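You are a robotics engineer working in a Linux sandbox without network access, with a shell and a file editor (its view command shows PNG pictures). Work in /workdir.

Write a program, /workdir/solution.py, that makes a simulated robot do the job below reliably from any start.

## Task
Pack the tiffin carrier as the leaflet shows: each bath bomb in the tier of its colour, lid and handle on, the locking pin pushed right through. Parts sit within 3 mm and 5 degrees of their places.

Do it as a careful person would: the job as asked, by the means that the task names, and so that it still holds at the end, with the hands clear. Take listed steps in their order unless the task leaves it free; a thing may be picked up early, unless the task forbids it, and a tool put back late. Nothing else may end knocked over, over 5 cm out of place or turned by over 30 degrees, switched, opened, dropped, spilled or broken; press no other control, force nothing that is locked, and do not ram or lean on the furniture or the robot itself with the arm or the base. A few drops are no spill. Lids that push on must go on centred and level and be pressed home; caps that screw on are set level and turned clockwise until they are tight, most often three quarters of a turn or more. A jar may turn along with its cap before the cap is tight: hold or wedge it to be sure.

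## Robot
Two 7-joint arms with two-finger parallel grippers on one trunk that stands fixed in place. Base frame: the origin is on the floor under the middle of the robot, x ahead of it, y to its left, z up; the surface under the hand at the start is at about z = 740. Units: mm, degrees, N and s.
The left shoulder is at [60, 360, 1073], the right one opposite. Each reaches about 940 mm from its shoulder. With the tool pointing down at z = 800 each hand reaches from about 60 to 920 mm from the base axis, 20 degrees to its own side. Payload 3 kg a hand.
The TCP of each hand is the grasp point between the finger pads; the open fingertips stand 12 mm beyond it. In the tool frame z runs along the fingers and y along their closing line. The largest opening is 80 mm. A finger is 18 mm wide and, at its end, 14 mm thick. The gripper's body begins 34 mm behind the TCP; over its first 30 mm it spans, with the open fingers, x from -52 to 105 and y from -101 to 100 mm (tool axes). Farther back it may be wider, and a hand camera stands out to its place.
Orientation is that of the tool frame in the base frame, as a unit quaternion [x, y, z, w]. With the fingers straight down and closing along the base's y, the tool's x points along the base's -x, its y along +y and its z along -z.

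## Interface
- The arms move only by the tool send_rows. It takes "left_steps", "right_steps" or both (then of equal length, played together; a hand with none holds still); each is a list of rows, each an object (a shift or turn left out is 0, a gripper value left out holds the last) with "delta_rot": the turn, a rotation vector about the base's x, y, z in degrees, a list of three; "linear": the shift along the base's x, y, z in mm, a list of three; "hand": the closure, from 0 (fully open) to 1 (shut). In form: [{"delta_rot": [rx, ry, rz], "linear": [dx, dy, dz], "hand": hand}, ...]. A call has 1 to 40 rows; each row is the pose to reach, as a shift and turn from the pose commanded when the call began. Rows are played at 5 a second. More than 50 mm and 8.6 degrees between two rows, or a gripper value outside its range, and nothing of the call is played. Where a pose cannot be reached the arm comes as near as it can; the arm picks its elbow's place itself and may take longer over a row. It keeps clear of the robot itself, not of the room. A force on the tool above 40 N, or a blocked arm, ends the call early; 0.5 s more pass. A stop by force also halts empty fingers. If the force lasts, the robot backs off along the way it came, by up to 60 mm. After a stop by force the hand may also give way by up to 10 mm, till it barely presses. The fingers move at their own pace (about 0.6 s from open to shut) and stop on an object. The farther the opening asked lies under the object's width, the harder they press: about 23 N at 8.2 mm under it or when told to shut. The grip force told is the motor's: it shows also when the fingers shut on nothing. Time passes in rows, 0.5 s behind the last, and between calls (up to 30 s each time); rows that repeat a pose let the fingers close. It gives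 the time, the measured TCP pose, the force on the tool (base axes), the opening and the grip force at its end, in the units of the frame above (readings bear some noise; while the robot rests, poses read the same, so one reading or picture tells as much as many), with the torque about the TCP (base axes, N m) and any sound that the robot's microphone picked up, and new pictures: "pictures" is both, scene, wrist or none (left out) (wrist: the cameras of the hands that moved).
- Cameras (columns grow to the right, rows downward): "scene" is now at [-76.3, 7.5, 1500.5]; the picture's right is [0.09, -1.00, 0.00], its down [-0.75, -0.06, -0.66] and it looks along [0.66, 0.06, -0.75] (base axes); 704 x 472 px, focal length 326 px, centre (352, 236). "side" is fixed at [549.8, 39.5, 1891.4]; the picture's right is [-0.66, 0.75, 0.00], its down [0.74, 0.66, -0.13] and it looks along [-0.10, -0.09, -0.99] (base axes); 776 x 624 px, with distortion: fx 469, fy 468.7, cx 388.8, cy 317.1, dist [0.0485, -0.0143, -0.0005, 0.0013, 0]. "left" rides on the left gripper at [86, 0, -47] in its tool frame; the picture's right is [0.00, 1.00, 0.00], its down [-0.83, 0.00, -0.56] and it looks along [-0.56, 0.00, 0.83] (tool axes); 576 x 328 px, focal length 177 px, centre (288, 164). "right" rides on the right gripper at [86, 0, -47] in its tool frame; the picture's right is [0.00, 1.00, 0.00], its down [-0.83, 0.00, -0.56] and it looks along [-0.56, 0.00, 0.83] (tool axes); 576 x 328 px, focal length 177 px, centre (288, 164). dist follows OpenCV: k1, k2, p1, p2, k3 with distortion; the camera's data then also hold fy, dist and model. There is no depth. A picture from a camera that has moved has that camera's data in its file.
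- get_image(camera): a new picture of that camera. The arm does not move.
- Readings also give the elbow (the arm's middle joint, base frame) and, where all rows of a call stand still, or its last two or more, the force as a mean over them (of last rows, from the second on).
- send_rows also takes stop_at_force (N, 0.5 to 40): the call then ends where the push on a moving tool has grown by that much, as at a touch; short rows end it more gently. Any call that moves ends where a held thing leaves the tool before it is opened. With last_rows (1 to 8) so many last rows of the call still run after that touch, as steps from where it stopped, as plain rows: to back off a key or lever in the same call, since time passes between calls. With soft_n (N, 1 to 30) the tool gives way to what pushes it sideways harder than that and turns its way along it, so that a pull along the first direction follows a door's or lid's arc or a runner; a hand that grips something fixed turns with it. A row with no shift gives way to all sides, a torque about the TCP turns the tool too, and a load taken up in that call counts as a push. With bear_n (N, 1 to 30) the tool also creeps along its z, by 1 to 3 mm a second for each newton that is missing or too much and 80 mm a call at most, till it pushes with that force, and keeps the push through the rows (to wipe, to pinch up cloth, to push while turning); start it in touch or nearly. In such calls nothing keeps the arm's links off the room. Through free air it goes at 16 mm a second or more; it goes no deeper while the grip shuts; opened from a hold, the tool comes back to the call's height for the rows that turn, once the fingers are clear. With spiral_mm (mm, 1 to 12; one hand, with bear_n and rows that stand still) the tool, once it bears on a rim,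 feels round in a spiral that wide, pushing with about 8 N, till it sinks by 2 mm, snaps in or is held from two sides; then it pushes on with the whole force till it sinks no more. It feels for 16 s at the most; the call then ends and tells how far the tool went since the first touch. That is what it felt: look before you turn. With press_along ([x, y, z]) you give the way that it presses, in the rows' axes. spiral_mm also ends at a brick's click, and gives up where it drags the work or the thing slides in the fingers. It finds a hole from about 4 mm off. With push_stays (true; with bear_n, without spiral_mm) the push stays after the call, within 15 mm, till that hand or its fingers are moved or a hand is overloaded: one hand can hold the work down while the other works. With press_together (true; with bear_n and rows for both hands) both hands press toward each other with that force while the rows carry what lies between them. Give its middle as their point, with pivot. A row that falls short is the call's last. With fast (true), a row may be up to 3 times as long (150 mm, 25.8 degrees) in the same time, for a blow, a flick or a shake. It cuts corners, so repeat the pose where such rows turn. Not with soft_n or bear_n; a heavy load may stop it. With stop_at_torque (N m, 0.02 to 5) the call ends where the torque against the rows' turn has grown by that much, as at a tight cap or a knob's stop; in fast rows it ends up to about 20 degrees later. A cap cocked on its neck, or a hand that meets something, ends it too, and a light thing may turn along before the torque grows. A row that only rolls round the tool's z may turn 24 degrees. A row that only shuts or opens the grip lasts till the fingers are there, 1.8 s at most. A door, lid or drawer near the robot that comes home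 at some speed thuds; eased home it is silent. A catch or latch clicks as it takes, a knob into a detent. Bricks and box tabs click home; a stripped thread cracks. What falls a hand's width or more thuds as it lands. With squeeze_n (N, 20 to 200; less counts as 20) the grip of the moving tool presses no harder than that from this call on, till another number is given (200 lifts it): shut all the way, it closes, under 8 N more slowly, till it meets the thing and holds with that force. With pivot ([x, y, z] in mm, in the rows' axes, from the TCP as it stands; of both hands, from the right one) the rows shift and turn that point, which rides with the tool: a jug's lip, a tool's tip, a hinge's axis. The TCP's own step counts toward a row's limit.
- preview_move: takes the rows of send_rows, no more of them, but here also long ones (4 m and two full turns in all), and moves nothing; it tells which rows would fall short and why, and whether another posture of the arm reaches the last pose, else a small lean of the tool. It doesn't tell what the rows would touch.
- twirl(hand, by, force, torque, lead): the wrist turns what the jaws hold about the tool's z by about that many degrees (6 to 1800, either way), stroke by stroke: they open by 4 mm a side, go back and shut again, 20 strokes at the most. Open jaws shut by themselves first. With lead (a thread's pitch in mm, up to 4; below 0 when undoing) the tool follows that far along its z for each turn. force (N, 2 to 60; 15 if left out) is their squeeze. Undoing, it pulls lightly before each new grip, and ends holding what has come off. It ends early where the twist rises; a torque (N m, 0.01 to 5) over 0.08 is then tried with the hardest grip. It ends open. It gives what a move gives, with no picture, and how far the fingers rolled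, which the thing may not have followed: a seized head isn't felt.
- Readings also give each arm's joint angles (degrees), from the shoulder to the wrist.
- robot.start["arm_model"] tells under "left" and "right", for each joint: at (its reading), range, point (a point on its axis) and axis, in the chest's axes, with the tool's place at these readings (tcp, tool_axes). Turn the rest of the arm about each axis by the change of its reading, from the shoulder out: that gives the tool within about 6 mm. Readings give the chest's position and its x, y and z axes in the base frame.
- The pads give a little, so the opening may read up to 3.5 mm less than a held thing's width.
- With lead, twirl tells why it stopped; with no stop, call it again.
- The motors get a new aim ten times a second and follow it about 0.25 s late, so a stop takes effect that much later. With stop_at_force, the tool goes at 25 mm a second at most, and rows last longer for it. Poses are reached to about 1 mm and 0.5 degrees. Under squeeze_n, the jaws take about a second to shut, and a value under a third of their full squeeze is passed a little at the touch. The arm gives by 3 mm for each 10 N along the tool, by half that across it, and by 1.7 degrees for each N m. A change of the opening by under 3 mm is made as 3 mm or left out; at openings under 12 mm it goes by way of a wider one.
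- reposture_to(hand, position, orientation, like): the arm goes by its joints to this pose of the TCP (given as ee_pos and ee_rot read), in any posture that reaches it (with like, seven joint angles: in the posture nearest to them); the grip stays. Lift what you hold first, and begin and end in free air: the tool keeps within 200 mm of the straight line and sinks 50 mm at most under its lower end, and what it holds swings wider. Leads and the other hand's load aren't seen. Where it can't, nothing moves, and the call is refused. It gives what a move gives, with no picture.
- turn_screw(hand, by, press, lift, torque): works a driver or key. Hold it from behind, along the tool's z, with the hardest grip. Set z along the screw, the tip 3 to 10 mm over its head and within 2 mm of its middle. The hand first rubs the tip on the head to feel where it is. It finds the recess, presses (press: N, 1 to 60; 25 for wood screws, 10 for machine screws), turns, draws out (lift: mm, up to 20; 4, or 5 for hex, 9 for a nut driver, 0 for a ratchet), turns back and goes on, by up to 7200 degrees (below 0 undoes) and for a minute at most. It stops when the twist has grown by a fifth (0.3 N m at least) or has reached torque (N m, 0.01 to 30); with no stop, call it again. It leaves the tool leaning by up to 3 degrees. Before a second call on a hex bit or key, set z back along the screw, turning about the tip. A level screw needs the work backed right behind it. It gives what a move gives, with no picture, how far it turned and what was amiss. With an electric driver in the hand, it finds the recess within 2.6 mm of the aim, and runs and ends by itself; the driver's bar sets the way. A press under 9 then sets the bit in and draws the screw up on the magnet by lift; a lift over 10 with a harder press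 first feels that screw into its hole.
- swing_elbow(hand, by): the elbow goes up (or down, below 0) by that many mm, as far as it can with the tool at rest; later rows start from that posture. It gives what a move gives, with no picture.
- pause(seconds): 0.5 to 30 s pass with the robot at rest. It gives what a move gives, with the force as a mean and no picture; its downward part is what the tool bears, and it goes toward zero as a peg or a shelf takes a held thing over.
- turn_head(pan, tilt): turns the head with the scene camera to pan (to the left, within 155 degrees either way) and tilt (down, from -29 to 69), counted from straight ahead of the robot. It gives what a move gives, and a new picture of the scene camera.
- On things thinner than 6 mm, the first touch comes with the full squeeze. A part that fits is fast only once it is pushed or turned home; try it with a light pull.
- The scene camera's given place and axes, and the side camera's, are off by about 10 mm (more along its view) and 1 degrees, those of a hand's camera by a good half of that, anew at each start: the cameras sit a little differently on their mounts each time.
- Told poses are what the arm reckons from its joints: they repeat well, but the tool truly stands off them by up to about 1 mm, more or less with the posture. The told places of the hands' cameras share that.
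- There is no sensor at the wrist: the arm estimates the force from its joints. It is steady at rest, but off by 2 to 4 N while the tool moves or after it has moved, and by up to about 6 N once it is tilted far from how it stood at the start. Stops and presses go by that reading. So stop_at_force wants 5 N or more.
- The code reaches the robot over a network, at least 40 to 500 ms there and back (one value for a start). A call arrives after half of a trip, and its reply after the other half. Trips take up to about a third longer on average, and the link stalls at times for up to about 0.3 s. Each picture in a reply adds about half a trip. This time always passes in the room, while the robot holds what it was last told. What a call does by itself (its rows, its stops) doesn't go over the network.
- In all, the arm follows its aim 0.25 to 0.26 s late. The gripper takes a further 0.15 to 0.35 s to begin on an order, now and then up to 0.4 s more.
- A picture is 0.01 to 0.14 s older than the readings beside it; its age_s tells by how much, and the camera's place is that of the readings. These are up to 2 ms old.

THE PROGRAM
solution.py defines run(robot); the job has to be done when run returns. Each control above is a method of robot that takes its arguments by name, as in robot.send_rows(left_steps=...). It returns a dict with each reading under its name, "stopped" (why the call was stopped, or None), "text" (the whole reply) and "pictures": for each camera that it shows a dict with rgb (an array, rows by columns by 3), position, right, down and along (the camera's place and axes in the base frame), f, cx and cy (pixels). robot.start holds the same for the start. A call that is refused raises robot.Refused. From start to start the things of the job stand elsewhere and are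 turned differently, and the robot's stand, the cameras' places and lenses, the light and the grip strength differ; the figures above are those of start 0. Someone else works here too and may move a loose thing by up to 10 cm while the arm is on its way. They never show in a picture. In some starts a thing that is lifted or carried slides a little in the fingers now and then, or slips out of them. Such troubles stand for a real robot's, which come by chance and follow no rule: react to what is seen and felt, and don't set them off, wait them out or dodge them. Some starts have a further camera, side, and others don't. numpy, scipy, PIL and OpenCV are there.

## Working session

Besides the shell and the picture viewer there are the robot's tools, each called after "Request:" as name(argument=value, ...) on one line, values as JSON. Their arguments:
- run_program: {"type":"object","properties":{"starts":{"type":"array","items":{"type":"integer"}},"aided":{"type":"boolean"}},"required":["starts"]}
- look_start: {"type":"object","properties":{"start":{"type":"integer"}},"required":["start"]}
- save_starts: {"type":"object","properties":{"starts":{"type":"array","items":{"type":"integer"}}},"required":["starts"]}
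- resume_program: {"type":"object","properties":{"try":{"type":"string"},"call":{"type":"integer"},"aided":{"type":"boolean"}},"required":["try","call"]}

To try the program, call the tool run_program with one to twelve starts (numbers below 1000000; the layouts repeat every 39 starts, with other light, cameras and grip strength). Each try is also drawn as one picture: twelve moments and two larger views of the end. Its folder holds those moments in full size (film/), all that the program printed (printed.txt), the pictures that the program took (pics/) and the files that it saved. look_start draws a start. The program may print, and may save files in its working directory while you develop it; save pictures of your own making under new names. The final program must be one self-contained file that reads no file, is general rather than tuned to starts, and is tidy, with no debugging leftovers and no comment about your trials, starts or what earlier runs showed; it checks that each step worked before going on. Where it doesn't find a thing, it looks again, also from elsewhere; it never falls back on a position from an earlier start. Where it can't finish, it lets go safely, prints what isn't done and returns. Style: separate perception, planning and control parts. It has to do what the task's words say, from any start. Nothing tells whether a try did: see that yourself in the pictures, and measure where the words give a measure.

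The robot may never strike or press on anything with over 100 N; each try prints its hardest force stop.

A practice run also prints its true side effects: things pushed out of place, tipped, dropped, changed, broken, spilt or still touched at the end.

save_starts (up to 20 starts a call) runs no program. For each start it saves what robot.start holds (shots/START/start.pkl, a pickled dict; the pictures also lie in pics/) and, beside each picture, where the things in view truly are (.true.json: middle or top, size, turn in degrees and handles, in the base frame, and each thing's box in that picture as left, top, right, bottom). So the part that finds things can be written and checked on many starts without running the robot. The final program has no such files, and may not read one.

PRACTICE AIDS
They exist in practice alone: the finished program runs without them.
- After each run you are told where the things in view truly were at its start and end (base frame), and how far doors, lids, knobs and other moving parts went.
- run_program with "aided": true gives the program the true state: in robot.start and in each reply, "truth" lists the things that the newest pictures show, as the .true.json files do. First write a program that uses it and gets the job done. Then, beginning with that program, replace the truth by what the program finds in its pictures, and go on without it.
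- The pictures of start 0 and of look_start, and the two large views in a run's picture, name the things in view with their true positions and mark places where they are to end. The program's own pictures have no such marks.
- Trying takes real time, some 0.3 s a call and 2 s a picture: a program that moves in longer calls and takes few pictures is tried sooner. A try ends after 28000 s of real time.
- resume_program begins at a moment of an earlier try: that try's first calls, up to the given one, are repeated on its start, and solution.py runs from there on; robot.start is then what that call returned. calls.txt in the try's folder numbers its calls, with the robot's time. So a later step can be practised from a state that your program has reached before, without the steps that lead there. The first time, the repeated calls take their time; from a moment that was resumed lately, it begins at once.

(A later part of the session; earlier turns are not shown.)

```bash
cd /workdir && cat src/c_scene.py
```

```text
# How far a fit may move a thing, in mm and degrees along and about its parent's axes.
STANDING = np.array([4, 4, 0.05, 0.02, 0.02, 4])
LOOSE = np.array([3, 3, 3, 3, 3, 3])
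PLAY = np.array([0.7, 0.7, 0.1, 0.1, 0.1, 1.5])  # of a part on its seat
GRIPPED = np.array([1.2, 1.5, 2.5, 2, 3, 1.5])
# The share of a thing's outline that has to lie on edges of the picture: anywhere, and where it is expected.
SEEN, FAINT = 0.45, 0.33
CLEAR, CERTAIN = 0.6, 0.72  # the same where any pose is open, and where no other pose need be tried
LEAST_OUTLINE = 20  # with fewer points of its outline in view, a thing counts as out of sight


class Scene:
    """All things of the job, and the means to find them and to measure their poses in pictures."""

    def __init__(self):
        self.frame, self.lid, self.handle, self.pin = make_frame(), make_lid(), make_handle(), make_pin()
        self.rest, self.leaflet = make_rest(), make_leaflet()
        self.tiers, self.bombs = [make_tier(c) for c in COLOURS], [make_bomb(c) for c in COLOURS]
        self.parts = [*self.tiers, *self.bombs, self.lid, self.frame, self.handle, self.pin]
        self.things = [*self.parts, self.rest, self.leaflet]

    def known(self):
        return [thing for thing in self.things if thing.known]

    def members(self, thing):
        """The thing and all that it carries."""
        return [member for member in self.known() if thing in member.lineage]

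    def held(self):
        return next((part for part in self.parts if part.parent in HANDS), None)

    def slack(self, thing, views):
        """Height and lean are left to a fit only where they are open, and on the table only with several pictures."""
        if thing is self.pin and all(view.hand == thing.parent for view in views):
            return GRIPPED * (1, 1, 0.4, 1, 0.1, 1)  # its own hand's camera sees it edge on
        if thing.parent in HANDS:
            return GRIPPED
        return LOOSE if thing.parent is self.frame or (len(views) > 2 if thing.perches else not thing.standing) else STANDING

    def fit(self, views, things, reaches=(4, 2.5, 1.5), calibrate=False):
        """Moves the things till their outlines lie on the pictures' edges; with calibrate the cameras' mounts, too.

        Every picture but the last is allowed a small error of its arm's pose, and every part they carry its play."""
        eyes = list({view.eye for view in views}) if calibrate else []
        riders = [member for thing in things for member in self.members(thing) if member not in things]
        slots = {item: 6 * k + np.arange(6) for k, item in enumerate([*things, *riders, *eyes, *views])}
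        spreads = [self.slack(thing, views) for thing in things] + [PLAY] * len(riders) + [np.repeat((6.0, 0.7), 3)] * len(eyes)
        total = np.zeros(6 * len(slots))
        for view in views:
            doubt = 1 if calibrate else 0.001 if view is views[-1] else 1 if view.hand == views[-1].hand else 3
            spreads.append(np.repeat((0.35, 0.05), 3) * doubt)
            total[slots[view]] = view.arm_error
        stiffness = np.concatenate(spreads) ** -2.0
        for thing in things:
            if thing.parent in HANDS:
                total[slots[thing]] = difference(thing.pose @ inv(thing.gripped), np.eye(4))
        for reach in reaches:
            contours = [Contour(view, member, self.known()) for view in views for member in (*things, *riders)]
            terms = [self.linearised(contour, reach, slots) for contour in contours if len(contour) >= 5]
            step = np.zeros_like(total)
            for tolerance in (reach, reach / 2, reach / 3, reach / 4):
                matrix, pull = np.diag(stiffness), -stiffness * total
                for columns, slopes, offsets, weights in terms:
                    weights = weights / (1 + ((offsets - slopes @ step[columns]) / tolerance) ** 2) / 0.8 ** 2
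                    # An outline that is half a pixel too wide or too narrow all round says little about the range.
                    weighted = (slopes - weights @ slopes / (weights.sum() + 0.5 ** -2)) * weights[:, None]
                    matrix[np.ix_(columns, columns)] += weighted.T @ slopes
                    pull[columns] += weighted.T @ offsets
                step = np.linalg.solve(matrix, pull)
            for thing, spread in zip(things, spreads):
                pivot = np.eye(4) if thing.parent in HANDS else thing.pose
                motion = step[slots[thing]] * ((1, 1, 0, 0, 0, 1) if spread is STANDING else 1)
                thing.pose = moved(pivot, motion) @ inv(pivot) @ thing.pose
            for eye in eyes:
                eye.correction = moved(eye.correction, step[slots[eye]])
            for view in views:
                view.nudge(step[slots[view]])
            for item in (*things, *eyes, *views):
                total[slots[item]] += step[slots[item]]

    @staticmethod
    def linearised(contour, reach, slots):
        """A contour's offsets from the picture's edges, and how they change with the unknowns that bear on them."""
        view = contour.view
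        points, gradients = contour.gradients()
        blocks = {}
        for thing in filter(slots.__contains__, contour.thing.lineage):
            parent = thing.parent_pose(view.tools)
            blocks[thing] = levers(points, gradients, parent, (parent if thing.parent in HANDS else view.place(thing))[:3, 3])
        if view.eye in slots:
            blocks[view.eye] = -levers(points, gradients, view.told, view.camera[:3, 3])
        if contour.thing.holder != view.hand:
            blocks[view] = -levers(points, gradients, np.eye(4), view.camera[:3, 3])
        return np.concatenate([slots[item] for item in blocks]), np.hstack(list(blocks.values())), *contour.measure(reach)

    def support(self, views, thing, tolerance=1.5):
        """The share of the visible outline of a thing and its load that lies on edges, and that outline's length."""
        hits = length = 0
        for view, member in itertools.product(views, self.members(thing)):
            contour = Contour(view, member, self.known())
            if len(contour):
                offsets, weights = contour.measure(max(2, tolerance))
                hits, length = hits + ((np.abs(offsets) < tolerance) & (weights > 0.25)).sum(), length + len(contour)
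        return hits / (length + 5), length

    def likeness(self, thing):
        """The thing with its load as one body, whose topmost member comes first."""
        members = self.members(thing)
        if len(members) <= 1:
            return thing
        tools = dict.fromkeys(HANDS, np.eye(4))
        frames = {member: inv(thing.placed(tools)) @ member.placed(tools) for member in members}
        members.sort(key=lambda member: -carry(frames[member], member.solids[0].centre)[2])
        solids = [solid.at(frames[member]) for member in members if member not in self.bombs for solid in member.solids]
        return Thing(thing.name, solids, twins=thing.twins)

    def adopt(self, views, thing, matches, tries=3):
        """Fits the thing from the likeliest of some (score, pose). Leaves it at the best, and gives its support."""
        matches, best = sorted(matches, key=lambda match: -match[0])[:tries], (0.0, 0.0, None)
        for score, thing.pose in matches:
            if score > 0.6 * matches[0][0]:
                self.fit(views, [thing], (6, 4, 2.5))
                if thing in self.tiers and thing.parent is None:
                    thing.pose = thing.pose @ spin(Z, lug_bearing(views, thing))
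                    self.fit(views, [thing], (2,))
                share, length = self.support(views, thing, 2)
                share *= length >= LEAST_OUTLINE and not self.mistaken(views, thing, share)
                best = max(best, (share * score, share, thing.pose), key=lambda match: match[0])
        thing.pose = best[2]
        return best[1]

    def mistaken(self, views, thing, share):
        """Whether a round part was fitted to a spot of the table where the pictures show another that looks much the same."""
        radii = {part: np.ptp(part.corners[:, 1]) / 2 for part in (*self.bombs, *self.tiers, self.frame)
                 if part.known and part.parent is None and abs(part.pose[2, 3] - TABLE) < 3}
        return thing in radii and any(
            rival is not thing and norm((rival.pose - thing.pose)[:2, 3]) < radius + radii[thing] - 8
            and self.support(views, rival, 3)[0] >= max(SEEN, 0.8 * share) for rival, radius in radii.items())

    def find(self, views, thing, around=None, radius=150, least=SEEN):
        """Seeks a thing on the table, everywhere or near a point. Gives its support; if that is too low, 0 and no change."""
        before, body = (thing.parent, thing.pose), self.likeness(thing)
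        thing.parent = None
        starts = sightings(views, body, (*thing.stances, *thing.perches), around, radius)
        share = self.adopt(views, thing, [climb(views, body, start, scatter_on_table) for start in starts])
        if share < least:
            thing.parent, thing.pose, share = *before, 0.0
        return share

    def find_fallen(self, views, part, around, least):
        """Like find, for a part that may lean, lie on its side or rest on another thing."""
        before, body = (part.parent, part.pose), self.likeness(part)
        part.parent = None
        starts = sightings(views, body, [shift(z=height) for height in range(5, 200, 20)], around, 250)
        climbs = sorted((climb(views, body, start, scatter_freely) for start in starts), key=lambda match: -match[0])
        turns = [np.eye(4)] + [spin(Z, yaw) @ spin(X, 90) for yaw in range(0, 360, 30)]
        poses, spots, centre = [], [], body.solids[0].centre
        for _, found in climbs:
            if len(spots) < 3 and all(norm(carry(found, centre) - spot) > 15 for spot in spots):
                spots.append(carry(found, centre))
                poses += [found] + [pose(spots[-1]) @ turn @ pose(-centre) for turn in turns]
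        # Upside down a round part looks much the same, so the more upright pose is preferred.
        matches = [(1 + 0.1 * placed[2, 2], placed) for placed in poses if placed[2, 2] > -0.5 or part.perches]
        share = self.adopt(views, part, matches, len(matches))
        if share < least:
            part.parent, part.pose, share = *before, 0.0
        return share

    def find_on_way(self, views, part, way, least):
        """Like find, for a part that has left the hand on its way into the frame, wherever on that way it rests."""
        def support_at(placed):
            part.pose = placed
            return self.support(views, part, 2)[0]

        before, part.parent = (part.parent, part.pose), self.frame
        part.pose = max(leg(way[1], way[-1], 2.5), key=support_at)
        share, length = self.track(views, part)
        if share < least or length < LEAST_OUTLINE:
            part.parent, part.pose, share = *before, 0.0
        return share

    def find_again(self, views, part, around, way):
        """Seeks a lost part, given the way on which it was last bound for the frame. Gives whether it is found.

        One picture may show it in a tier, two clearly on that way or on the table; any other pose takes three."""
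        if part in self.bombs and any(self.find_in_tier(views[-1], part, tier) for tier in self.empty_tiers(views[-1])):
            return True
        if len(views) < 2:
            return False
        share = self.find_on_way(views[-3:], part, way, SEEN) if way else 0
        share = self.find(views[-6:], part, around, least=max(SEEN, share + 0.1)) or share
        if share >= CERTAIN or len(views) < 3:
            return share >= CERTAIN
        if part.grasps and self.find_fallen(views[-3:], part, around, max(CLEAR, share + 0.1)):
            in_frame = inv(self.frame.pose) @ part.pose
            if way and min(norm((in_frame - stop)[:3] @ (*part.middle, 1)) for stop in leg(way[1], way[-1], 5)) < 12:
                part.parent, part.pose = self.frame, in_frame
            return True
        return share > 0

    def find_leaflet(self, views):
        """The leaflet stands behind the work and faces the robot. Its white alone doesn't tell it from a wall."""
        spots = np.array([shift(x, y, TABLE) @ spin(Z, yaw)
                          for x in range(600, 950, 7) for y in range(-300, 401, 50) for yaw in range(-114, -65, 4)])
        starts = spots[np.argsort(-resemblance(views, self.leaflet, spots))[:3]]
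        self.adopt(views, self.leaflet, [climb(views, self.leaflet, start, scatter_on_table) for start in starts])

    def track(self, views, thing, drag=0):
        """Measures a thing that should be close to where it is believed, and gives its support and its outline's length.

        It may also have been dragged a part of the given way, or have slid down in the fingers; a tier on the table may
        have its lugs elsewhere. A fit from such a start has to be clearly the better one."""
        before, best = (thing.pose, thing.gripped), (-1,)
        if thing.parent in HANDS:
            drag = views[-1].tools[thing.parent][2, :3] * -14
        trials = [(np.eye(4), (2.5, 1.5), 1.1), (np.eye(4), (6, 4, 2.5, 1.5), 1)]
        if norm(drag) > 5:
            trials += [(pose(drag * part), (4, 2.5, 1.5), 1) for part in (0.25, 0.5, 0.75, 1)]
        if thing in self.tiers and thing.parent is None:
            trials.append((thing.pose @ spin(Z, lug_bearing(views, thing)) @ inv(thing.pose), (4, 2.5, 1.5), 1))
        for motion, reaches, favour in trials:
            thing.pose, thing.gripped = (motion @ start for start in before)
            self.fit(views, [thing], reaches)
            share, length = self.support(views, thing)
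            best = max(best, (favour * share * (length + 5), share, length, thing.pose, thing.gripped), key=lambda t: t[0])
            if share > 0.85 and length > 60:
                break
        _, share, length, *fitted = best
        thing.pose, thing.gripped = fitted if share >= FAINT and length >= LEAST_OUTLINE else before
        return share, length

    def try_other_face(self, views, bomb):
        """A fall may have turned a bath bomb over. It is taken to have, if that fits the pictures clearly better."""
        share, before = self.track(views, bomb)[0], (bomb.solids, bomb.pose)
        bomb.solids = [solid.at(shift(z=BOMB_TOP) @ spin(X, 180)) for solid in bomb.solids]
        if self.track(views, bomb)[0] < max(CLEAR, share + 0.1):
            bomb.solids, bomb.pose = before

    def empty_tiers(self, view):
        """Yields the tiers that are believed empty and that the picture shows from close above."""
        for tier in self.tiers:
            if self.members(tier) == [tier] and tier.holder is None:
                sight = (view.camera - view.place(tier))[:3, 3]
                if norm(sight) < 330 and angle_between(sight, Z) < 45 and self.track([view], tier)[0] >= SEEN:
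                    yield tier

    def find_in_tier(self, view, bomb, tier):
        """Seeks a bath bomb in a tier. Either face shows as a disc of its colour, and in its own tier as a brighter one."""
        cell, others = 0.5, [thing for thing in self.known() if thing is not bomb]
        grid = np.mgrid[-50:50:cell, -50:50:cell].transpose(1, 2, 0)
        points = carry(view.place(tier), np.dstack([grid, np.full(grid.shape[:2], TIER_FLOOR + BOMB_TOP - 1)]))
        pixels, ranges = view.project(points), norm(points - view.camera[:3, 3], axis=-1)[::4, ::4]
        clear = view.trace(pixels[::4, ::4].reshape(-1, 2), others)[0].reshape(ranges.shape) > ranges
        clear = cv2.erode(np.kron(clear, np.ones((4, 4))) * sample(view.open_sight, pixels), np.ones((9, 9)))

        def mean(values, inner, outer):
            radii = norm(np.mgrid[-60:61, -60:61], axis=0) * cell
            ring = ((radii >= inner) & (radii < outer)).astype(float)
            return cv2.filter2D(values * clear, -1, ring) / (cv2.filter2D(clear, -1, ring) + 1e-6)

        colour = bomb.solids[0].material
        brightness = np.log(sample(view.rgb, pixels).max(-1) + 10)
        signal = brightness if colour == tier.solids[0].material else sample(view.material(colour), pixels)
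        score = np.maximum(*(mean(signal, edge - 2.5, edge) - mean(signal, edge, edge + 2.5) for edge in (23.5, 25)))
        best = np.unravel_index((score * (norm(grid, axis=-1) < 18)).argmax(), score.shape)
        found = score[best] > 0.28
        if found:
            bomb.parent, bomb.pose = tier, shift(*grid[best], TIER_FLOOR)
        return found

    def find_in_hand(self, views, part):
        """Seeks a part that may have slid or turned between the fingers."""
        before, body = part.pose, self.likeness(part)
        body.parent = part.parent
        score, part.gripped = climb(views, body, before, scatter_in_grip)
        found = self.adopt(views, part, [(score, part.gripped)]) >= SEEN
        part.pose = part.gripped = part.pose if found else before
        return found


@lru_cache(32)
def probes(thing):
    """For each material of a thing, points just inside and well outside its edges, with weights of either sign."""
    groups, rng = {}, np.random.default_rng(0)
    for solid in thing.solids:
        start, end, first, second = solid.edges
        pick = rng.choice(len(start), 200, p=norm(end - start, axis=1) / norm(end - start, axis=1).sum())
        middle, outward = (start + end)[pick] / 2, unit(first + second)[pick]
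        depth = np.clip(0.25 * solid.radius, 5, 25)
        inner = middle - outward * min(0.4 * thickness(solid), depth)
        outer = middle + outward * depth
        free = np.min([part.distance(outer) for part in thing.solids if part.material == solid.material], 0) > depth / 2
        count = int(np.clip(solid.radius * 1.2, 8, 70))
        groups.setdefault(solid.material, []).append(np.stack([inner[free][:count], outer[free][:count]], 1))
    pairs = {material: np.vstack(group) for material, group in groups.items()}
    shares = unit([len(pair) ** 0.25 for pair in pairs.values()]) ** 2
    return [(material, pair.reshape(-1, 3), np.tile((1, -1), len(pair)) * share / len(pair))
            for (material, pair), share in zip(pairs.items(), shares)]


def thickness(solid):
    return np.ptp(solid.corners @ solid.planes[:, :3].T, axis=0).min()


def resemblance(views, thing, poses):
    """For each pose, how much more the thing's inside than its surroundings look like its materials."""
    total = np.zeros(len(poses))
    for view in views:
        frames = (inv(view.camera) @ thing.parent_pose(view.tools) @ poses).astype(np.float32)
        for material, points, weights in probes(thing):
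            local = points.astype(np.float32) @ frames[:, :3, :3].transpose(0, 2, 1) + frames[:, None, :3, 3]
            total += sample(view.material(material), view.pixels(local)) @ weights
    return total


def sightings(views, thing, stances, around, radius):
    """Yields a pose for each stance and each spot of the table over which the pictures show the thing's main material."""
    mark, cell = thing.solids[0], 5.0
    grid = np.mgrid[150:1150:cell, -650:750:cell].transpose(1, 2, 0)
    for stance in stances:
        centre = carry(stance, mark.centre)
        points = np.dstack([grid, np.full(grid.shape[:2], TABLE + centre[2])])
        pixels = [view.project(points) for view in views]
        votes = sum(sample(view.material(mark.material), at) for view, at in zip(views, pixels))
        votes /= sum(sample(view.open_sight, at) for view, at in zip(views, pixels)) + 0.5
        size = 0.5 * mark.radius / cell
        votes = cv2.GaussianBlur(votes, (0, 0), size) - cv2.GaussianBlur(votes, (0, 0), 2 * size)
        if around is not None:
            votes[norm(grid - around[:2], axis=-1) > radius] = 0
        peaks = (votes == cv2.dilate(votes, np.ones((7, 7)))) & (votes > max(0.3 * votes.max(), 0.01))
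        for spot in grid[peaks][np.argsort(-votes[peaks])[:4]]:
            yield shift(*(spot - centre[:2]), TABLE) @ stance


def scatter_freely(thing, poses, scale, rng, shifts=(1, 1, 1), turns=(1, 1, 1)):
    """The poses, shifted and turned at random about the thing's main solid."""
    mark, count = thing.solids[0], len(poses)
    angles = rng.normal(0, np.where(rng.random((count, 1)) < scale, 120, 10 * scale), (count, 3)) * turns
    centres = poses[:, :3] @ (*mark.centre, 1) + rng.normal(0, scale * (4 + 0.15 * mark.radius), (count, 3)) * shifts
    poses[:, :3, :3] = Rotation.from_rotvec(angles, degrees=True).as_matrix() @ poses[:, :3, :3]
    poses[:, :3, 3] = centres - poses[:, :3, :3] @ mark.centre
    return poses


scatter_on_table = partial(scatter_freely, shifts=(1, 1, 0), turns=(0, 0, 1))


def scatter_in_grip(thing, poses, scale, rng):
    """The poses, slid and turned at random in the plane of the finger pads."""
    steps = rng.normal(0, scale, (len(poses), 6)) * (5, 0.5, 5, 2, 12, 2)
    poses[:, :3] = Rotation.from_rotvec(steps[:, 3:], degrees=True).as_matrix() @ poses[:, :3]
    poses[:, :3, 3] += steps[:, :3]
    return poses


def climb(views, thing, start, scatter):
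    """A random search from a pose toward more resemblance. Gives the best score and its pose."""
    rng, poses = np.random.default_rng(0), start[None]
    for scale in (1, 0.7, 0.5, 0.3, 0.15):
        parents = poses[rng.integers(len(poses), size=100 if thing.twins is ROUND else 240)]
        trials = np.vstack([poses, scatter(thing, parents, scale, rng)])
        scores = resemblance(views, thing, trials)
        poses = trials[np.argsort(-scores)[:8]]
    return scores.max(), poses[0]


def lug_bearing(views, tier):
    """How far the tier's lugs stand turned from where they are believed. They show as pairs of specks around it."""
    angles, body, total = np.radians(np.arange(0, 360, 2)), Solid("", disc(0, TIER_RIM + 1, 45.5)), np.zeros(180)
    rings = np.array([np.column_stack([radius * np.cos(angles), radius * np.sin(angles), np.full(180, height)])
                      for radius in (48, 50, 52) for height in (28, 32)])
    for view in views:
        frame = view.place(tier)
        eye, pixels = carry(inv(frame), view.camera[:3, 3]), view.project(carry(frame, rings))
        clear = np.isinf(body.first_hit(eye, unit(rings.reshape(-1, 3) - eye))).reshape(-1, 180)
        clear &= sample(view.open_sight, pixels) > 0.99
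        logs = np.log(sample(view.rgb, pixels) + 8)
        specks = np.minimum(norm(logs - median_filter(logs, (1, 21, 1), mode="wrap"), axis=-1), 0.5) * clear
        total += (specks - clear * specks.sum() / max(clear.sum(), 1)).mean(0) * min(1, 200 / norm(eye)) ** 2
    total = total[:90] + total[90:]
    return wrap(2.0 * (sum(np.roll(total, step) for step in (-6, -5, 5, 6)) - total).argmax(), 180)
```

```bash
cd /workdir && cat src/e_planning.py
```

```text
Step = namedtuple("Step", "part target ways free tolerance press drop marks", defaults=(1.0, 0.0, ()))
Step.__doc__ = """A part goes to its seat on a target (None: the table) along one of the ways, each a list of stops in the
target's frame. At the first stops it is still free, and is aligned within the tolerance; from there it goes straight
on, guided by the target, and is pressed so many mm beyond the last stop, or let go there to drop so many mm.
The marks are the points of the part that a second camera should watch."""
SEATED = (2.7, 3.5)  # mm and degrees
LIFT = 35  # how far a part is first raised
RISES = (0, 20, 45, 90, 150, 220, 300)  # by which a route may run higher than its ends
OFF_CENTRE = 2.5  # with a bath bomb that far from the middle of the pads, the fingers would jam in the tier
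ELBOW_PLAY = 15  # the arm picks its elbow's place itself, so its wrist may stand that far from where it is planned


def ways_along(part, *paths):
    return [[stop @ twin for stop in path] for path in paths for twin in part.twins]


def leaflet_steps(scene):
    """The job's steps in their order."""
    def stacking(part, level):
        # A part is aligned over the uprights, again with its lugs just above their tops, and then goes down between them.
        seat, entry = FRAME_RIM - TIER_FOOT + level * (TIER_RIM - TIER_FOOT), UPRIGHT_TOP - LUG_BOTTOM + 5
        sinking = [shift(z=height) for height in (UPRIGHT_TOP + 14, entry, entry - 15, seat)]
        return Step(part, scene.frame, ways_along(part, sinking), 2, 1.5)

    steps = []
    for level, (bomb, tier) in enumerate(zip(scene.bombs, scene.tiers)):
        drop = BOMB_GRIP / 2  # deeper in the tier the fingers would have no room to open
        lowering = [shift(z=height) for height in (TIER_RIM + 20, TIER_FLOOR + drop)]
        steps += [Step(bomb, tier, ways_along(bomb, lowering), 1, 1.2, 0, drop), stacking(tier, level)]
    capping = [shift(z=height) for height in (UPRIGHT_TOP + 15, UPRIGHT_TOP + 3, UPRIGHT_TOP - 8, HANDLE_SEAT)]
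    depths = (-18, -3, 14, 45, 80, SHAFT)
    threading = [[end @ shift(depth - SHAFT - SOCKET_FACE, 0, UPRIGHT_HOLE) for depth in depths] for end in TWOFOLD]
    sockets, shaft = [X * SOCKET_FACE, X * -SOCKET_FACE], [X * SHAFT * share for share in (0.4, 0.6, 0.8, 1)]
    return steps + [stacking(scene.lid, len(scene.tiers)),
                    Step(scene.handle, scene.frame, ways_along(scene.handle, capping), 2, 1.0, marks=sockets),
                    Step(scene.pin, scene.frame, ways_along(scene.pin, *threading), 1, 0.8, marks=shaft)]


def offset(part, placed, wanted):
    """How far a part is from a pose, in mm at its farthest corner."""
    return norm(carry(placed, part.corners) - carry(wanted, part.corners), axis=1).max()


def seated(step):
    """Whether the step's part lies on its target, on its seat."""
    if step.part.parent is not step.target:
        return False
    misses = np.array([difference(step.part.pose @ shift(z=step.drop), way[-1]) for way in step.ways])
    if len(step.part.twins) > 2:  # a turn about its own axis makes no odds
        axis = difference(step.part.twins[1], step.part.twins[0])[3:]
        misses[:, 3:] = np.cross(misses[:, 3:], unit(axis))
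    return (norm(misses.reshape(-1, 2, 3), axis=2) < SEATED).all(1).any()


def parking(hand):
    return from_above((400, 430 if hand == "left" else -430, 1330))


def survey_poses(hand):
    side = 1 if hand == "left" else -1
    spots = ((400, 330, 0), (520, 400, -70), (620, 200, -170), (540, 80, -90), (440, 40, 10), (520, 130, 80))
    return [from_above((x, side * y, TABLE + 320), side * yaw) for x, y, yaw in spots]


def facing(point, yaw, tilt, distance):
    """The tool's pose from which its camera looks at a point, along that bearing."""
    tool = from_above((0, 0, 0), yaw, tilt)
    return pose(point - carry(tool @ CAMERA, Z * distance)) @ tool


def other(hand):
    return HANDS[hand == "left"]


def backed_off(tool, distance=55):
    return tool @ shift(z=-distance)


def label(tool):
    return (tool.round(2) + 0.0).tobytes()


class Room:
    """A snapshot of all that one arm has to keep clear of."""

    def __init__(self, kinematics, points, other_arm):
        self.kinematics, self.points = kinematics, points
        centres, radii = other_arm
        self.other_centres, self.other_radii = centres.reshape(-1, 3), np.tile(radii, len(centres))
        self.tall_points = points[points[:, 2] > TABLE + 60][::3]
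        self.postures, self.ratings = {}, {}

    def gap(self, solids, frames, enough=30.0, least=-np.inf):
        """The smallest distance to the table or a thing, up to enough. It ends early once that falls under least."""
        corners, result = np.vstack([solid.corners for solid in solids]), enough
        for frame in frames:
            outline = carry(frame, corners)
            result = min(result, outline[:, 2].min() - TABLE)
            near = ((self.points > outline.min(0) - enough) & (self.points < outline.max(0) + enough)).all(1)
            local = carry(inv(frame), self.points[near])
            for solid in solids:
                close = local[norm(local - solid.centre, axis=1) < solid.radius + result]
                result = solid.distance(close).min(initial=result)
            if result < least:
                break
        return result

    def link_gap(self, joints):
        """The smallest distance of the links to the other arm and to tall things, and of the hand to its column."""
        arm = self.kinematics
        centres, radii = arm.spheres(joints)

        def gap(links, others, other_radii):
            return (norm(centres[:, links, None] - others, axis=-1) - radii[links, None] - other_radii).min(initial=np.inf)

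        return min(gap(arm.MOVING, self.other_centres, self.other_radii), gap(arm.FOREARM, self.tall_points, ELBOW_PLAY),
                   gap(arm.HAND, centres[:, None, arm.COLUMN], radii[arm.COLUMN]))

    def crowding(self, tool, joints, opening):
        """A cost for how little room the hand and the arm have at a pose; infinite if they touch anything."""
        key = label(tool), opening
        if key not in self.ratings:
            gaps = np.array([self.gap(fingers(opening), [tool]), self.gap(PALM, [tool]) - 3, self.link_gap(joints) - 5])
            self.ratings[key] = np.inf if gaps.min() <= 0 else np.clip(1 - gaps / (8, 20, 30), 0, 1) ** 2 @ (3, 5, 3)
        return self.ratings[key]

    def best(self, options):
        """Rates options of (handicap, tool poses, openings). Gives the cheapest one's index and its cost."""
        labels = [[label(tool) for tool in tools] for _, tools, _ in options]
        unsolved = {key: tool for keys, option in zip(labels, options) for key, tool in zip(keys, option[1])
                    if key not in self.postures}
        if unsolved:
            self.postures.update(zip(unsolved, np.column_stack(self.kinematics.solve(list(unsolved.values())))))
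        postures = [np.array([self.postures[key] for key in keys]) for keys in labels]
        floors = [option[0] + rows[:, 7].max() + rows[:, 7].mean() + np.ptp(rows[:, 6]) / 180
                  for option, rows in zip(options, postures)]
        choice, cost = None, np.inf
        for index in np.argsort(floors):
            if floors[index] >= cost:
                break
            worst = 0.0
            for tool, joints, opening in zip(options[index][1], postures[index][:, :7], options[index][2]):
                worst = max(worst, self.crowding(tool, joints, opening))
                if floors[index] + worst >= cost:
                    break
            else:
                choice, cost = index, floors[index] + worst
        return choice, cost

    def reachable(self, poses):
        joints, strain = self.kinematics.solve(poses)
        return np.isfinite(strain).all() and np.abs(np.diff(joints, axis=0)).max(initial=0) < 40 and self.link_gap(joints) > 0

    def route(self, start, end, solids, courses):
        """Legs that lead straight up, across and straight down, at the least cost in effort and closeness to things.

        A course is an effort, the two rises and the points on the way across. Gives None if all are barred."""
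        lowest = min(0.0, self.gap(solids, [start]) - 1, self.gap(solids, [end]) - 1)

        @lru_cache(None)
        def vertical(at_end, rise):
            foot = end if at_end else start
            poses = leg(foot, shift(z=rise) @ foot)
            return not rise or (self.gap(solids, poses, 1, lowest) >= lowest and self.reachable(poses))

        best, cost = None, np.inf
        for (effort, up, down, via), winding in itertools.product(sorted(courses), (0, 1)):
            effort += 50 * winding
            if effort < cost and vertical(False, up) and vertical(True, down):
                top_start, top_end = shift(z=up) @ start, shift(z=down) @ end
                across = leg(top_start, top_end, 25 if via else 35, winding, via)
                least = max(5, 30 - 5.8 * (cost - effort) ** (1 / 6))
                gap = self.gap(solids, [top_end, top_start] + across, 30, least)
                if gap > least and self.reachable([top_start] + across):
                    best = [leg(start, top_start)] * bool(up) + [across] + [leg(top_end, end)] * bool(down)
                    cost = effort + ((30 - gap) / 5.8) ** 6
        return best


class Planner:
    """Chooses viewpoints and routes from the robot's readings and the scene as it is believed to be."""

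    def __init__(self, rig, scene):
        self.rig, self.scene = rig, scene
        chest = pose(rig.reading["chest position"], np.transpose(rig.reading["chest axes"]))
        self.kinematics = {hand: Kinematics(rig.arm_model[hand], chest) for hand in HANDS}

    def posture(self, hand, tool):
        return self.kinematics[hand].solve([tool])[0][0]

    def twist(self, hand):
        """By how many degrees the arm has drifted from the posture that is planned with, and by how many mm its elbow sank."""
        arm, joints, planned = self.kinematics[hand], self.rig.joints(hand), self.posture(hand, self.rig.tools[hand])
        return np.abs(planned - joints).max(), arm.elbow_height(planned) - arm.elbow_height(joints)

    def obstacles(self, without):
        """Points on all things but those that the given thing or hand carries."""
        clouds = [carry(thing.placed(self.rig.tools), thing.cloud) for thing in self.scene.known() if without not in thing.lineage]
        return np.vstack([np.zeros((0, 3))] + clouds)

    def room(self, hand, without=None, parked=True):
        """What the hand has to keep clear of, with the other arm parked or where it is."""
        mate = other(hand)
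        joints = self.posture(mate, parking(mate)) if parked else self.rig.joints(mate)
        return Room(self.kinematics[hand], self.obstacles(without or hand), self.kinematics[mate].spheres(joints))

    def route(self, hand, end):
        """The legs that take the hand to a pose. A load is carried low, and so rather round the frame than over it."""
        start, solids, load = self.rig.tools[hand], hand_solids(self.rig.openings[hand]), self.scene.held()
        courses, floor = [(up, down, ()) for up, down in itertools.product(RISES, repeat=2)], np.inf
        if load and load.parent == hand:
            solids = solids + [Solid("load", carry(load.pose, load.corners))]
            floor = TABLE + start[2, 3] - carry(start @ load.pose, load.corners)[:, 2].min()
            ring = [(self.scene.frame.pose @ spin(Z, yaw) @ shift(radius))[:2, 3]
                    for yaw in range(0, 360, 30) for radius in (170, 260)]
            courses += [(up, down, ((*spot, start[2, 3] + up),))
                        for up, down, spot in itertools.product(RISES[:3], RISES[:3], ring)]

        def effort(up, down, via):
            corners = np.array([start[:3, 3], start[:3, 3] + Z * up, *via, end[:3, 3] + Z * down, end[:3, 3]])
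            falls = (np.maximum(corners[:, 2] - floor, 0) / 100) ** 2
            return norm(np.diff(corners, axis=0), axis=1) @ (0.3 + (falls[1:] + falls[:-1]) / 2) + up / 10 + down / 10

        return self.room(hand, parked=False).route(start, end, solids, [(effort(*course), *course) for course in courses])

    def goal(self, step, stop):
        """Where the part is at a stop, in the base frame."""
        return stop if step.target is None else step.target.placed(self.rig.tools) @ stop

    def way_out(self, step):
        """The shift that draws the part straight back from its target, to some way behind its last free stop."""
        placed = step.part.placed(self.rig.tools)
        way = min(step.ways, key=lambda way: offset(step.part, placed, self.goal(step, way[-1])))
        free, seat = (self.goal(step, way[index])[:3, 3] for index in (step.free - 1, -1))
        return unit(free - seat) * max(0, (free - placed[:3, 3]) @ unit(free - seat) + 11)

    def taking(self, step, failed):
        """What to take next for the step, with which hand and how. If the step's target stands badly, it is that."""
        for part in (step.part, step.target) if step.target.standing else (step.target,):
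            handling = Handling(self, step, part)
            for aim in handling.aims() if part.grasps else ():
                choice = handling.grasp_for(aim, failed)
                if choice:
                    return part, *choice
        return None

    def putting(self, step, grasp):
        """Where to put the part in hand for the step, or with no step just anywhere, and along which way."""
        handling = Handling(self, step, self.scene.held())
        for aim in handling.aims() if step else handling.lay_bys():
            way = handling.way_for(aim, grasp)
            if way:
                return aim, way
        return None

    def viewpoints(self, hands, point, yaws, tilts, distances):
        """Yields hands and poses that look at a point along about these bearings. Earlier values are preferred."""
        for hand in hands:
            room = self.room(hand)
            for yaw in yaws:
                choices = itertools.product(*map(enumerate, ((0, 30, -30, 60, -60), tilts, distances)))
                options = [(i / 2 + j + 1.5 * k, [facing(point, yaw + turn, tilt, distance)], [80])
                           for (i, turn), (j, tilt), (k, distance) in choices]
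                index = room.best(options)[0]
                if index is not None:
                    yield hand, options[index][1][0]

    def close_ups(self, hand):
        """Yields poses for pictures from close by: of two plain parts, each from two sides."""
        scene, handy = self.scene, (500, 200 if hand == "left" else -200, TABLE)
        points = [carry(part.pose, Z * 20) for part in (*scene.tiers, scene.lid, scene.bombs[0]) if part.known]
        for point in sorted(points, key=lambda point: norm(point - handy))[:2]:
            yield from self.viewpoints([hand], point, (-70, 70), (0, 15), (125, 150, 200))

    def side_views(self, hand, placed):
        """Yields poses from which to look at a part's long sides, slantwise from above."""
        yaws = [bearing(placed[:, 0]) + turn for turn in (70, -70, 140, -140)]
        yield from itertools.islice(self.viewpoints([hand], placed[:3, 3], yaws, (10, 25, 0), (170, 210, 260)), 3)

    def watch_posts(self, step, way):
        """Yields poses from which the other hand sees the step's marks across the plane of the pads, against the table."""
        rig, hand, leaflet = self.rig, step.part.parent, self.scene.leaflet
        first, last = (self.goal(step, stop) for stop in (way[0], way[-1]))
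        centres, radii = self.kinematics[hand].spheres(rig.joints(hand))
        swept = np.vstack([centres + share * (last - first)[:3, 3] for share in (0, 0.5, 1)])
        room, options = Room(self.kinematics[other(hand)], self.obstacles(step.part), (swept, radii)), []
        screens = [solid.at(rig.tools[hand]) for solid in hand_solids(rig.openings[hand])]
        screens += [solid.at(leaflet.pose) for solid in leaflet.solids if leaflet.known]
        marks = carry(first, step.marks)
        for yaw, tilt, distance in itertools.product(range(0, 360, 20), (0, 15, 30), (170, 220, 280)):
            tool = facing(marks.mean(0), yaw, tilt, distance)
            *_, along, eye = (tool @ CAMERA)[:3].T
            rays, across = unit(marks - eye), abs(along @ rig.tools[hand][:3, 1])
            screened = np.isfinite([solid.first_hit(eye, rays) for solid in screens]).any(0).mean()
            off_table = (eye[0] + (TABLE - eye[2]) * rays[:, 0] / rays[:, 2] < NEAR_EDGE).mean()
            if across > 0.35:
                options.append((distance / across / 40 + 15 * screened + 5 * off_table, [tool], [round(rig.openings[other(hand)])]))
        while (index := room.best(options)[0]) is not None:
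            yield (tool := options[index][1][0])
            options = [option for option in options if angle_between(option[1][0][:3, 1], tool[:3, 1]) > 30]

    def lookouts(self, part=None, point=None):
        """Yields hands and poses from which to seek a part: around the point if there is one, then over all the table.

        While a hand holds something, only that hand looks. Near the frame it stays above all that may stand there unseen."""
        scene, load = self.scene, self.scene.held()
        hands = [load.parent] if load else HANDS if point is None or point[1] > 0 else HANDS[::-1]
        if point is not None:
            if part not in scene.bombs and scene.frame.known and norm(point - scene.frame.pose[:3, 3]) < 230:
                point = point + Z * 120
            yield from self.viewpoints(hands, point, (0, 100, -100), (0,), (240, 300, 380))
        for hand in hands:
            for tool in survey_poses(hand):
                yield hand, tool


class Handling:
    """Weighs how a part can be taken and put down for a step: on its seat, or first on a lay-by on the table."""

    def __init__(self, planner, step, part):
        self.planner, self.step, self.part = planner, step, part
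        self.rooms = {hand: planner.room(hand, part) for hand in HANDS}

    def placing(self, aim, way, grip, grasp):
        """The tool's poses and openings that take the part, held so, along a way and let go of it."""
        tools = [self.planner.goal(aim, stop) @ grip for stop in way]
        widths = [round(grasp.width)] * len(tools) + [round(grasp.width + grasp.release)] * 2
        return tools + [tools[-1], backed_off(tools[-1])], widths

    def grasp_for(self, aim, failed=()):
        """The hand and the grasp with which the part is best taken for the aim; None if there is none."""
        placed, options, grasps = self.part.placed(self.planner.rig.tools), [], []
        for grasp in grasps_in_tier(self.part) if self.part.parent in self.planner.scene.tiers else self.part.grasps:
            tool = placed @ grasp.tool
            if tool[2, 2] < -0.4 and min(carry(tool, solid.corners)[:, 2].min() for solid in hand_solids(grasp.opening)) > TABLE:
                taking = [tool, backed_off(tool), shift(z=LIFT) @ tool]
                handicap = grasp.cost + 5 * sum(tried is grasp for tried in failed)
                for way in aim.ways:
                    tools, openings = self.placing(aim, way, grasp.tool, grasp)
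                    options.append((handicap, taking + tools, [round(grasp.opening)] * 3 + openings))
                    grasps.append(grasp)
        choices = {hand: room.best(options) for hand, room in self.rooms.items()}
        hand = min(HANDS, key=lambda hand: choices[hand][1])
        return None if choices[hand][0] is None else (hand, grasps[choices[hand][0]])

    def way_for(self, aim, grasp):
        """The best way for the part as it now sits in the hand; None if there is none."""
        hand, options = self.part.parent, []
        if aim.target in self.planner.scene.tiers and abs(self.part.pose[0, 3]) > OFF_CENTRE:
            return None
        for way in aim.ways:
            tools, openings = self.placing(aim, way, inv(self.part.pose), grasp)
            turn = norm(difference(tools[0], self.planner.rig.tools[hand])[3:])
            options.append((turn / 180, tools, [max(0, opening - 5) for opening in openings]))
        index = self.rooms[hand].best(options)[0]
        return None if index is None else aim.ways[index]

    def lay_bys(self):
        """Yields aims that set the part down on free spots of the table, those between the two arms first."""
        part, spots = self.part, np.mgrid[340:700:20, -300:301:20].reshape(2, -1).T
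        room = KDTree(self.planner.obstacles(part)[::5, :2]).query(spots)[0] - norm(part.corners - part.middle, axis=1).max()
        costs = np.where(room > 20, norm((spots - (480, 0)) / (2, 1), axis=1) - 3 * np.minimum(room, 70), np.inf)
        yaws = range(0, 1 if part.twins is ROUND else 180 if part.twins is TWOFOLD else 360, 45)
        drops = (0, 10) if part is self.planner.scene.pin else (0,)  # the fingers may reach below the pin
        for _ in range(8):
            if np.isinf(costs.min()):
                return
            spot = spots[costs.argmin()]
            costs[norm(spots - spot, axis=1) < 70] = np.inf
            for drop, stance, yaw in itertools.product(drops, part.stances, yaws):
                turned = spin(Z, yaw) @ stance
                placed = shift(*(spot - carry(turned, part.middle)[:2]), TABLE + drop) @ turned
                yield Step(part, None, ways_along(part, [shift(z=LIFT) @ placed, placed]), 1, 3, 0, drop)

    def serves(self, lay_by):
        """Whether the step could be done with the part, which may be the step's target, on that lay-by."""
        step, part, before = self.step, self.part, (self.part.parent, self.part.pose)
        part.parent, part.pose = None, shift(z=-lay_by.drop) @ lay_by.ways[0][-1]
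        handling = self if part is step.part else Handling(self.planner, step, step.part)
        choice = handling.grasp_for(step)
        part.parent, part.pose = before
        return choice is not None

    def aims(self):
        if self.part is self.step.part:
            yield self.step
        yield from filter(self.serves, self.lay_bys())
        if self.part is self.step.target and not self.part.standing:
            yield from self.lay_bys()
```

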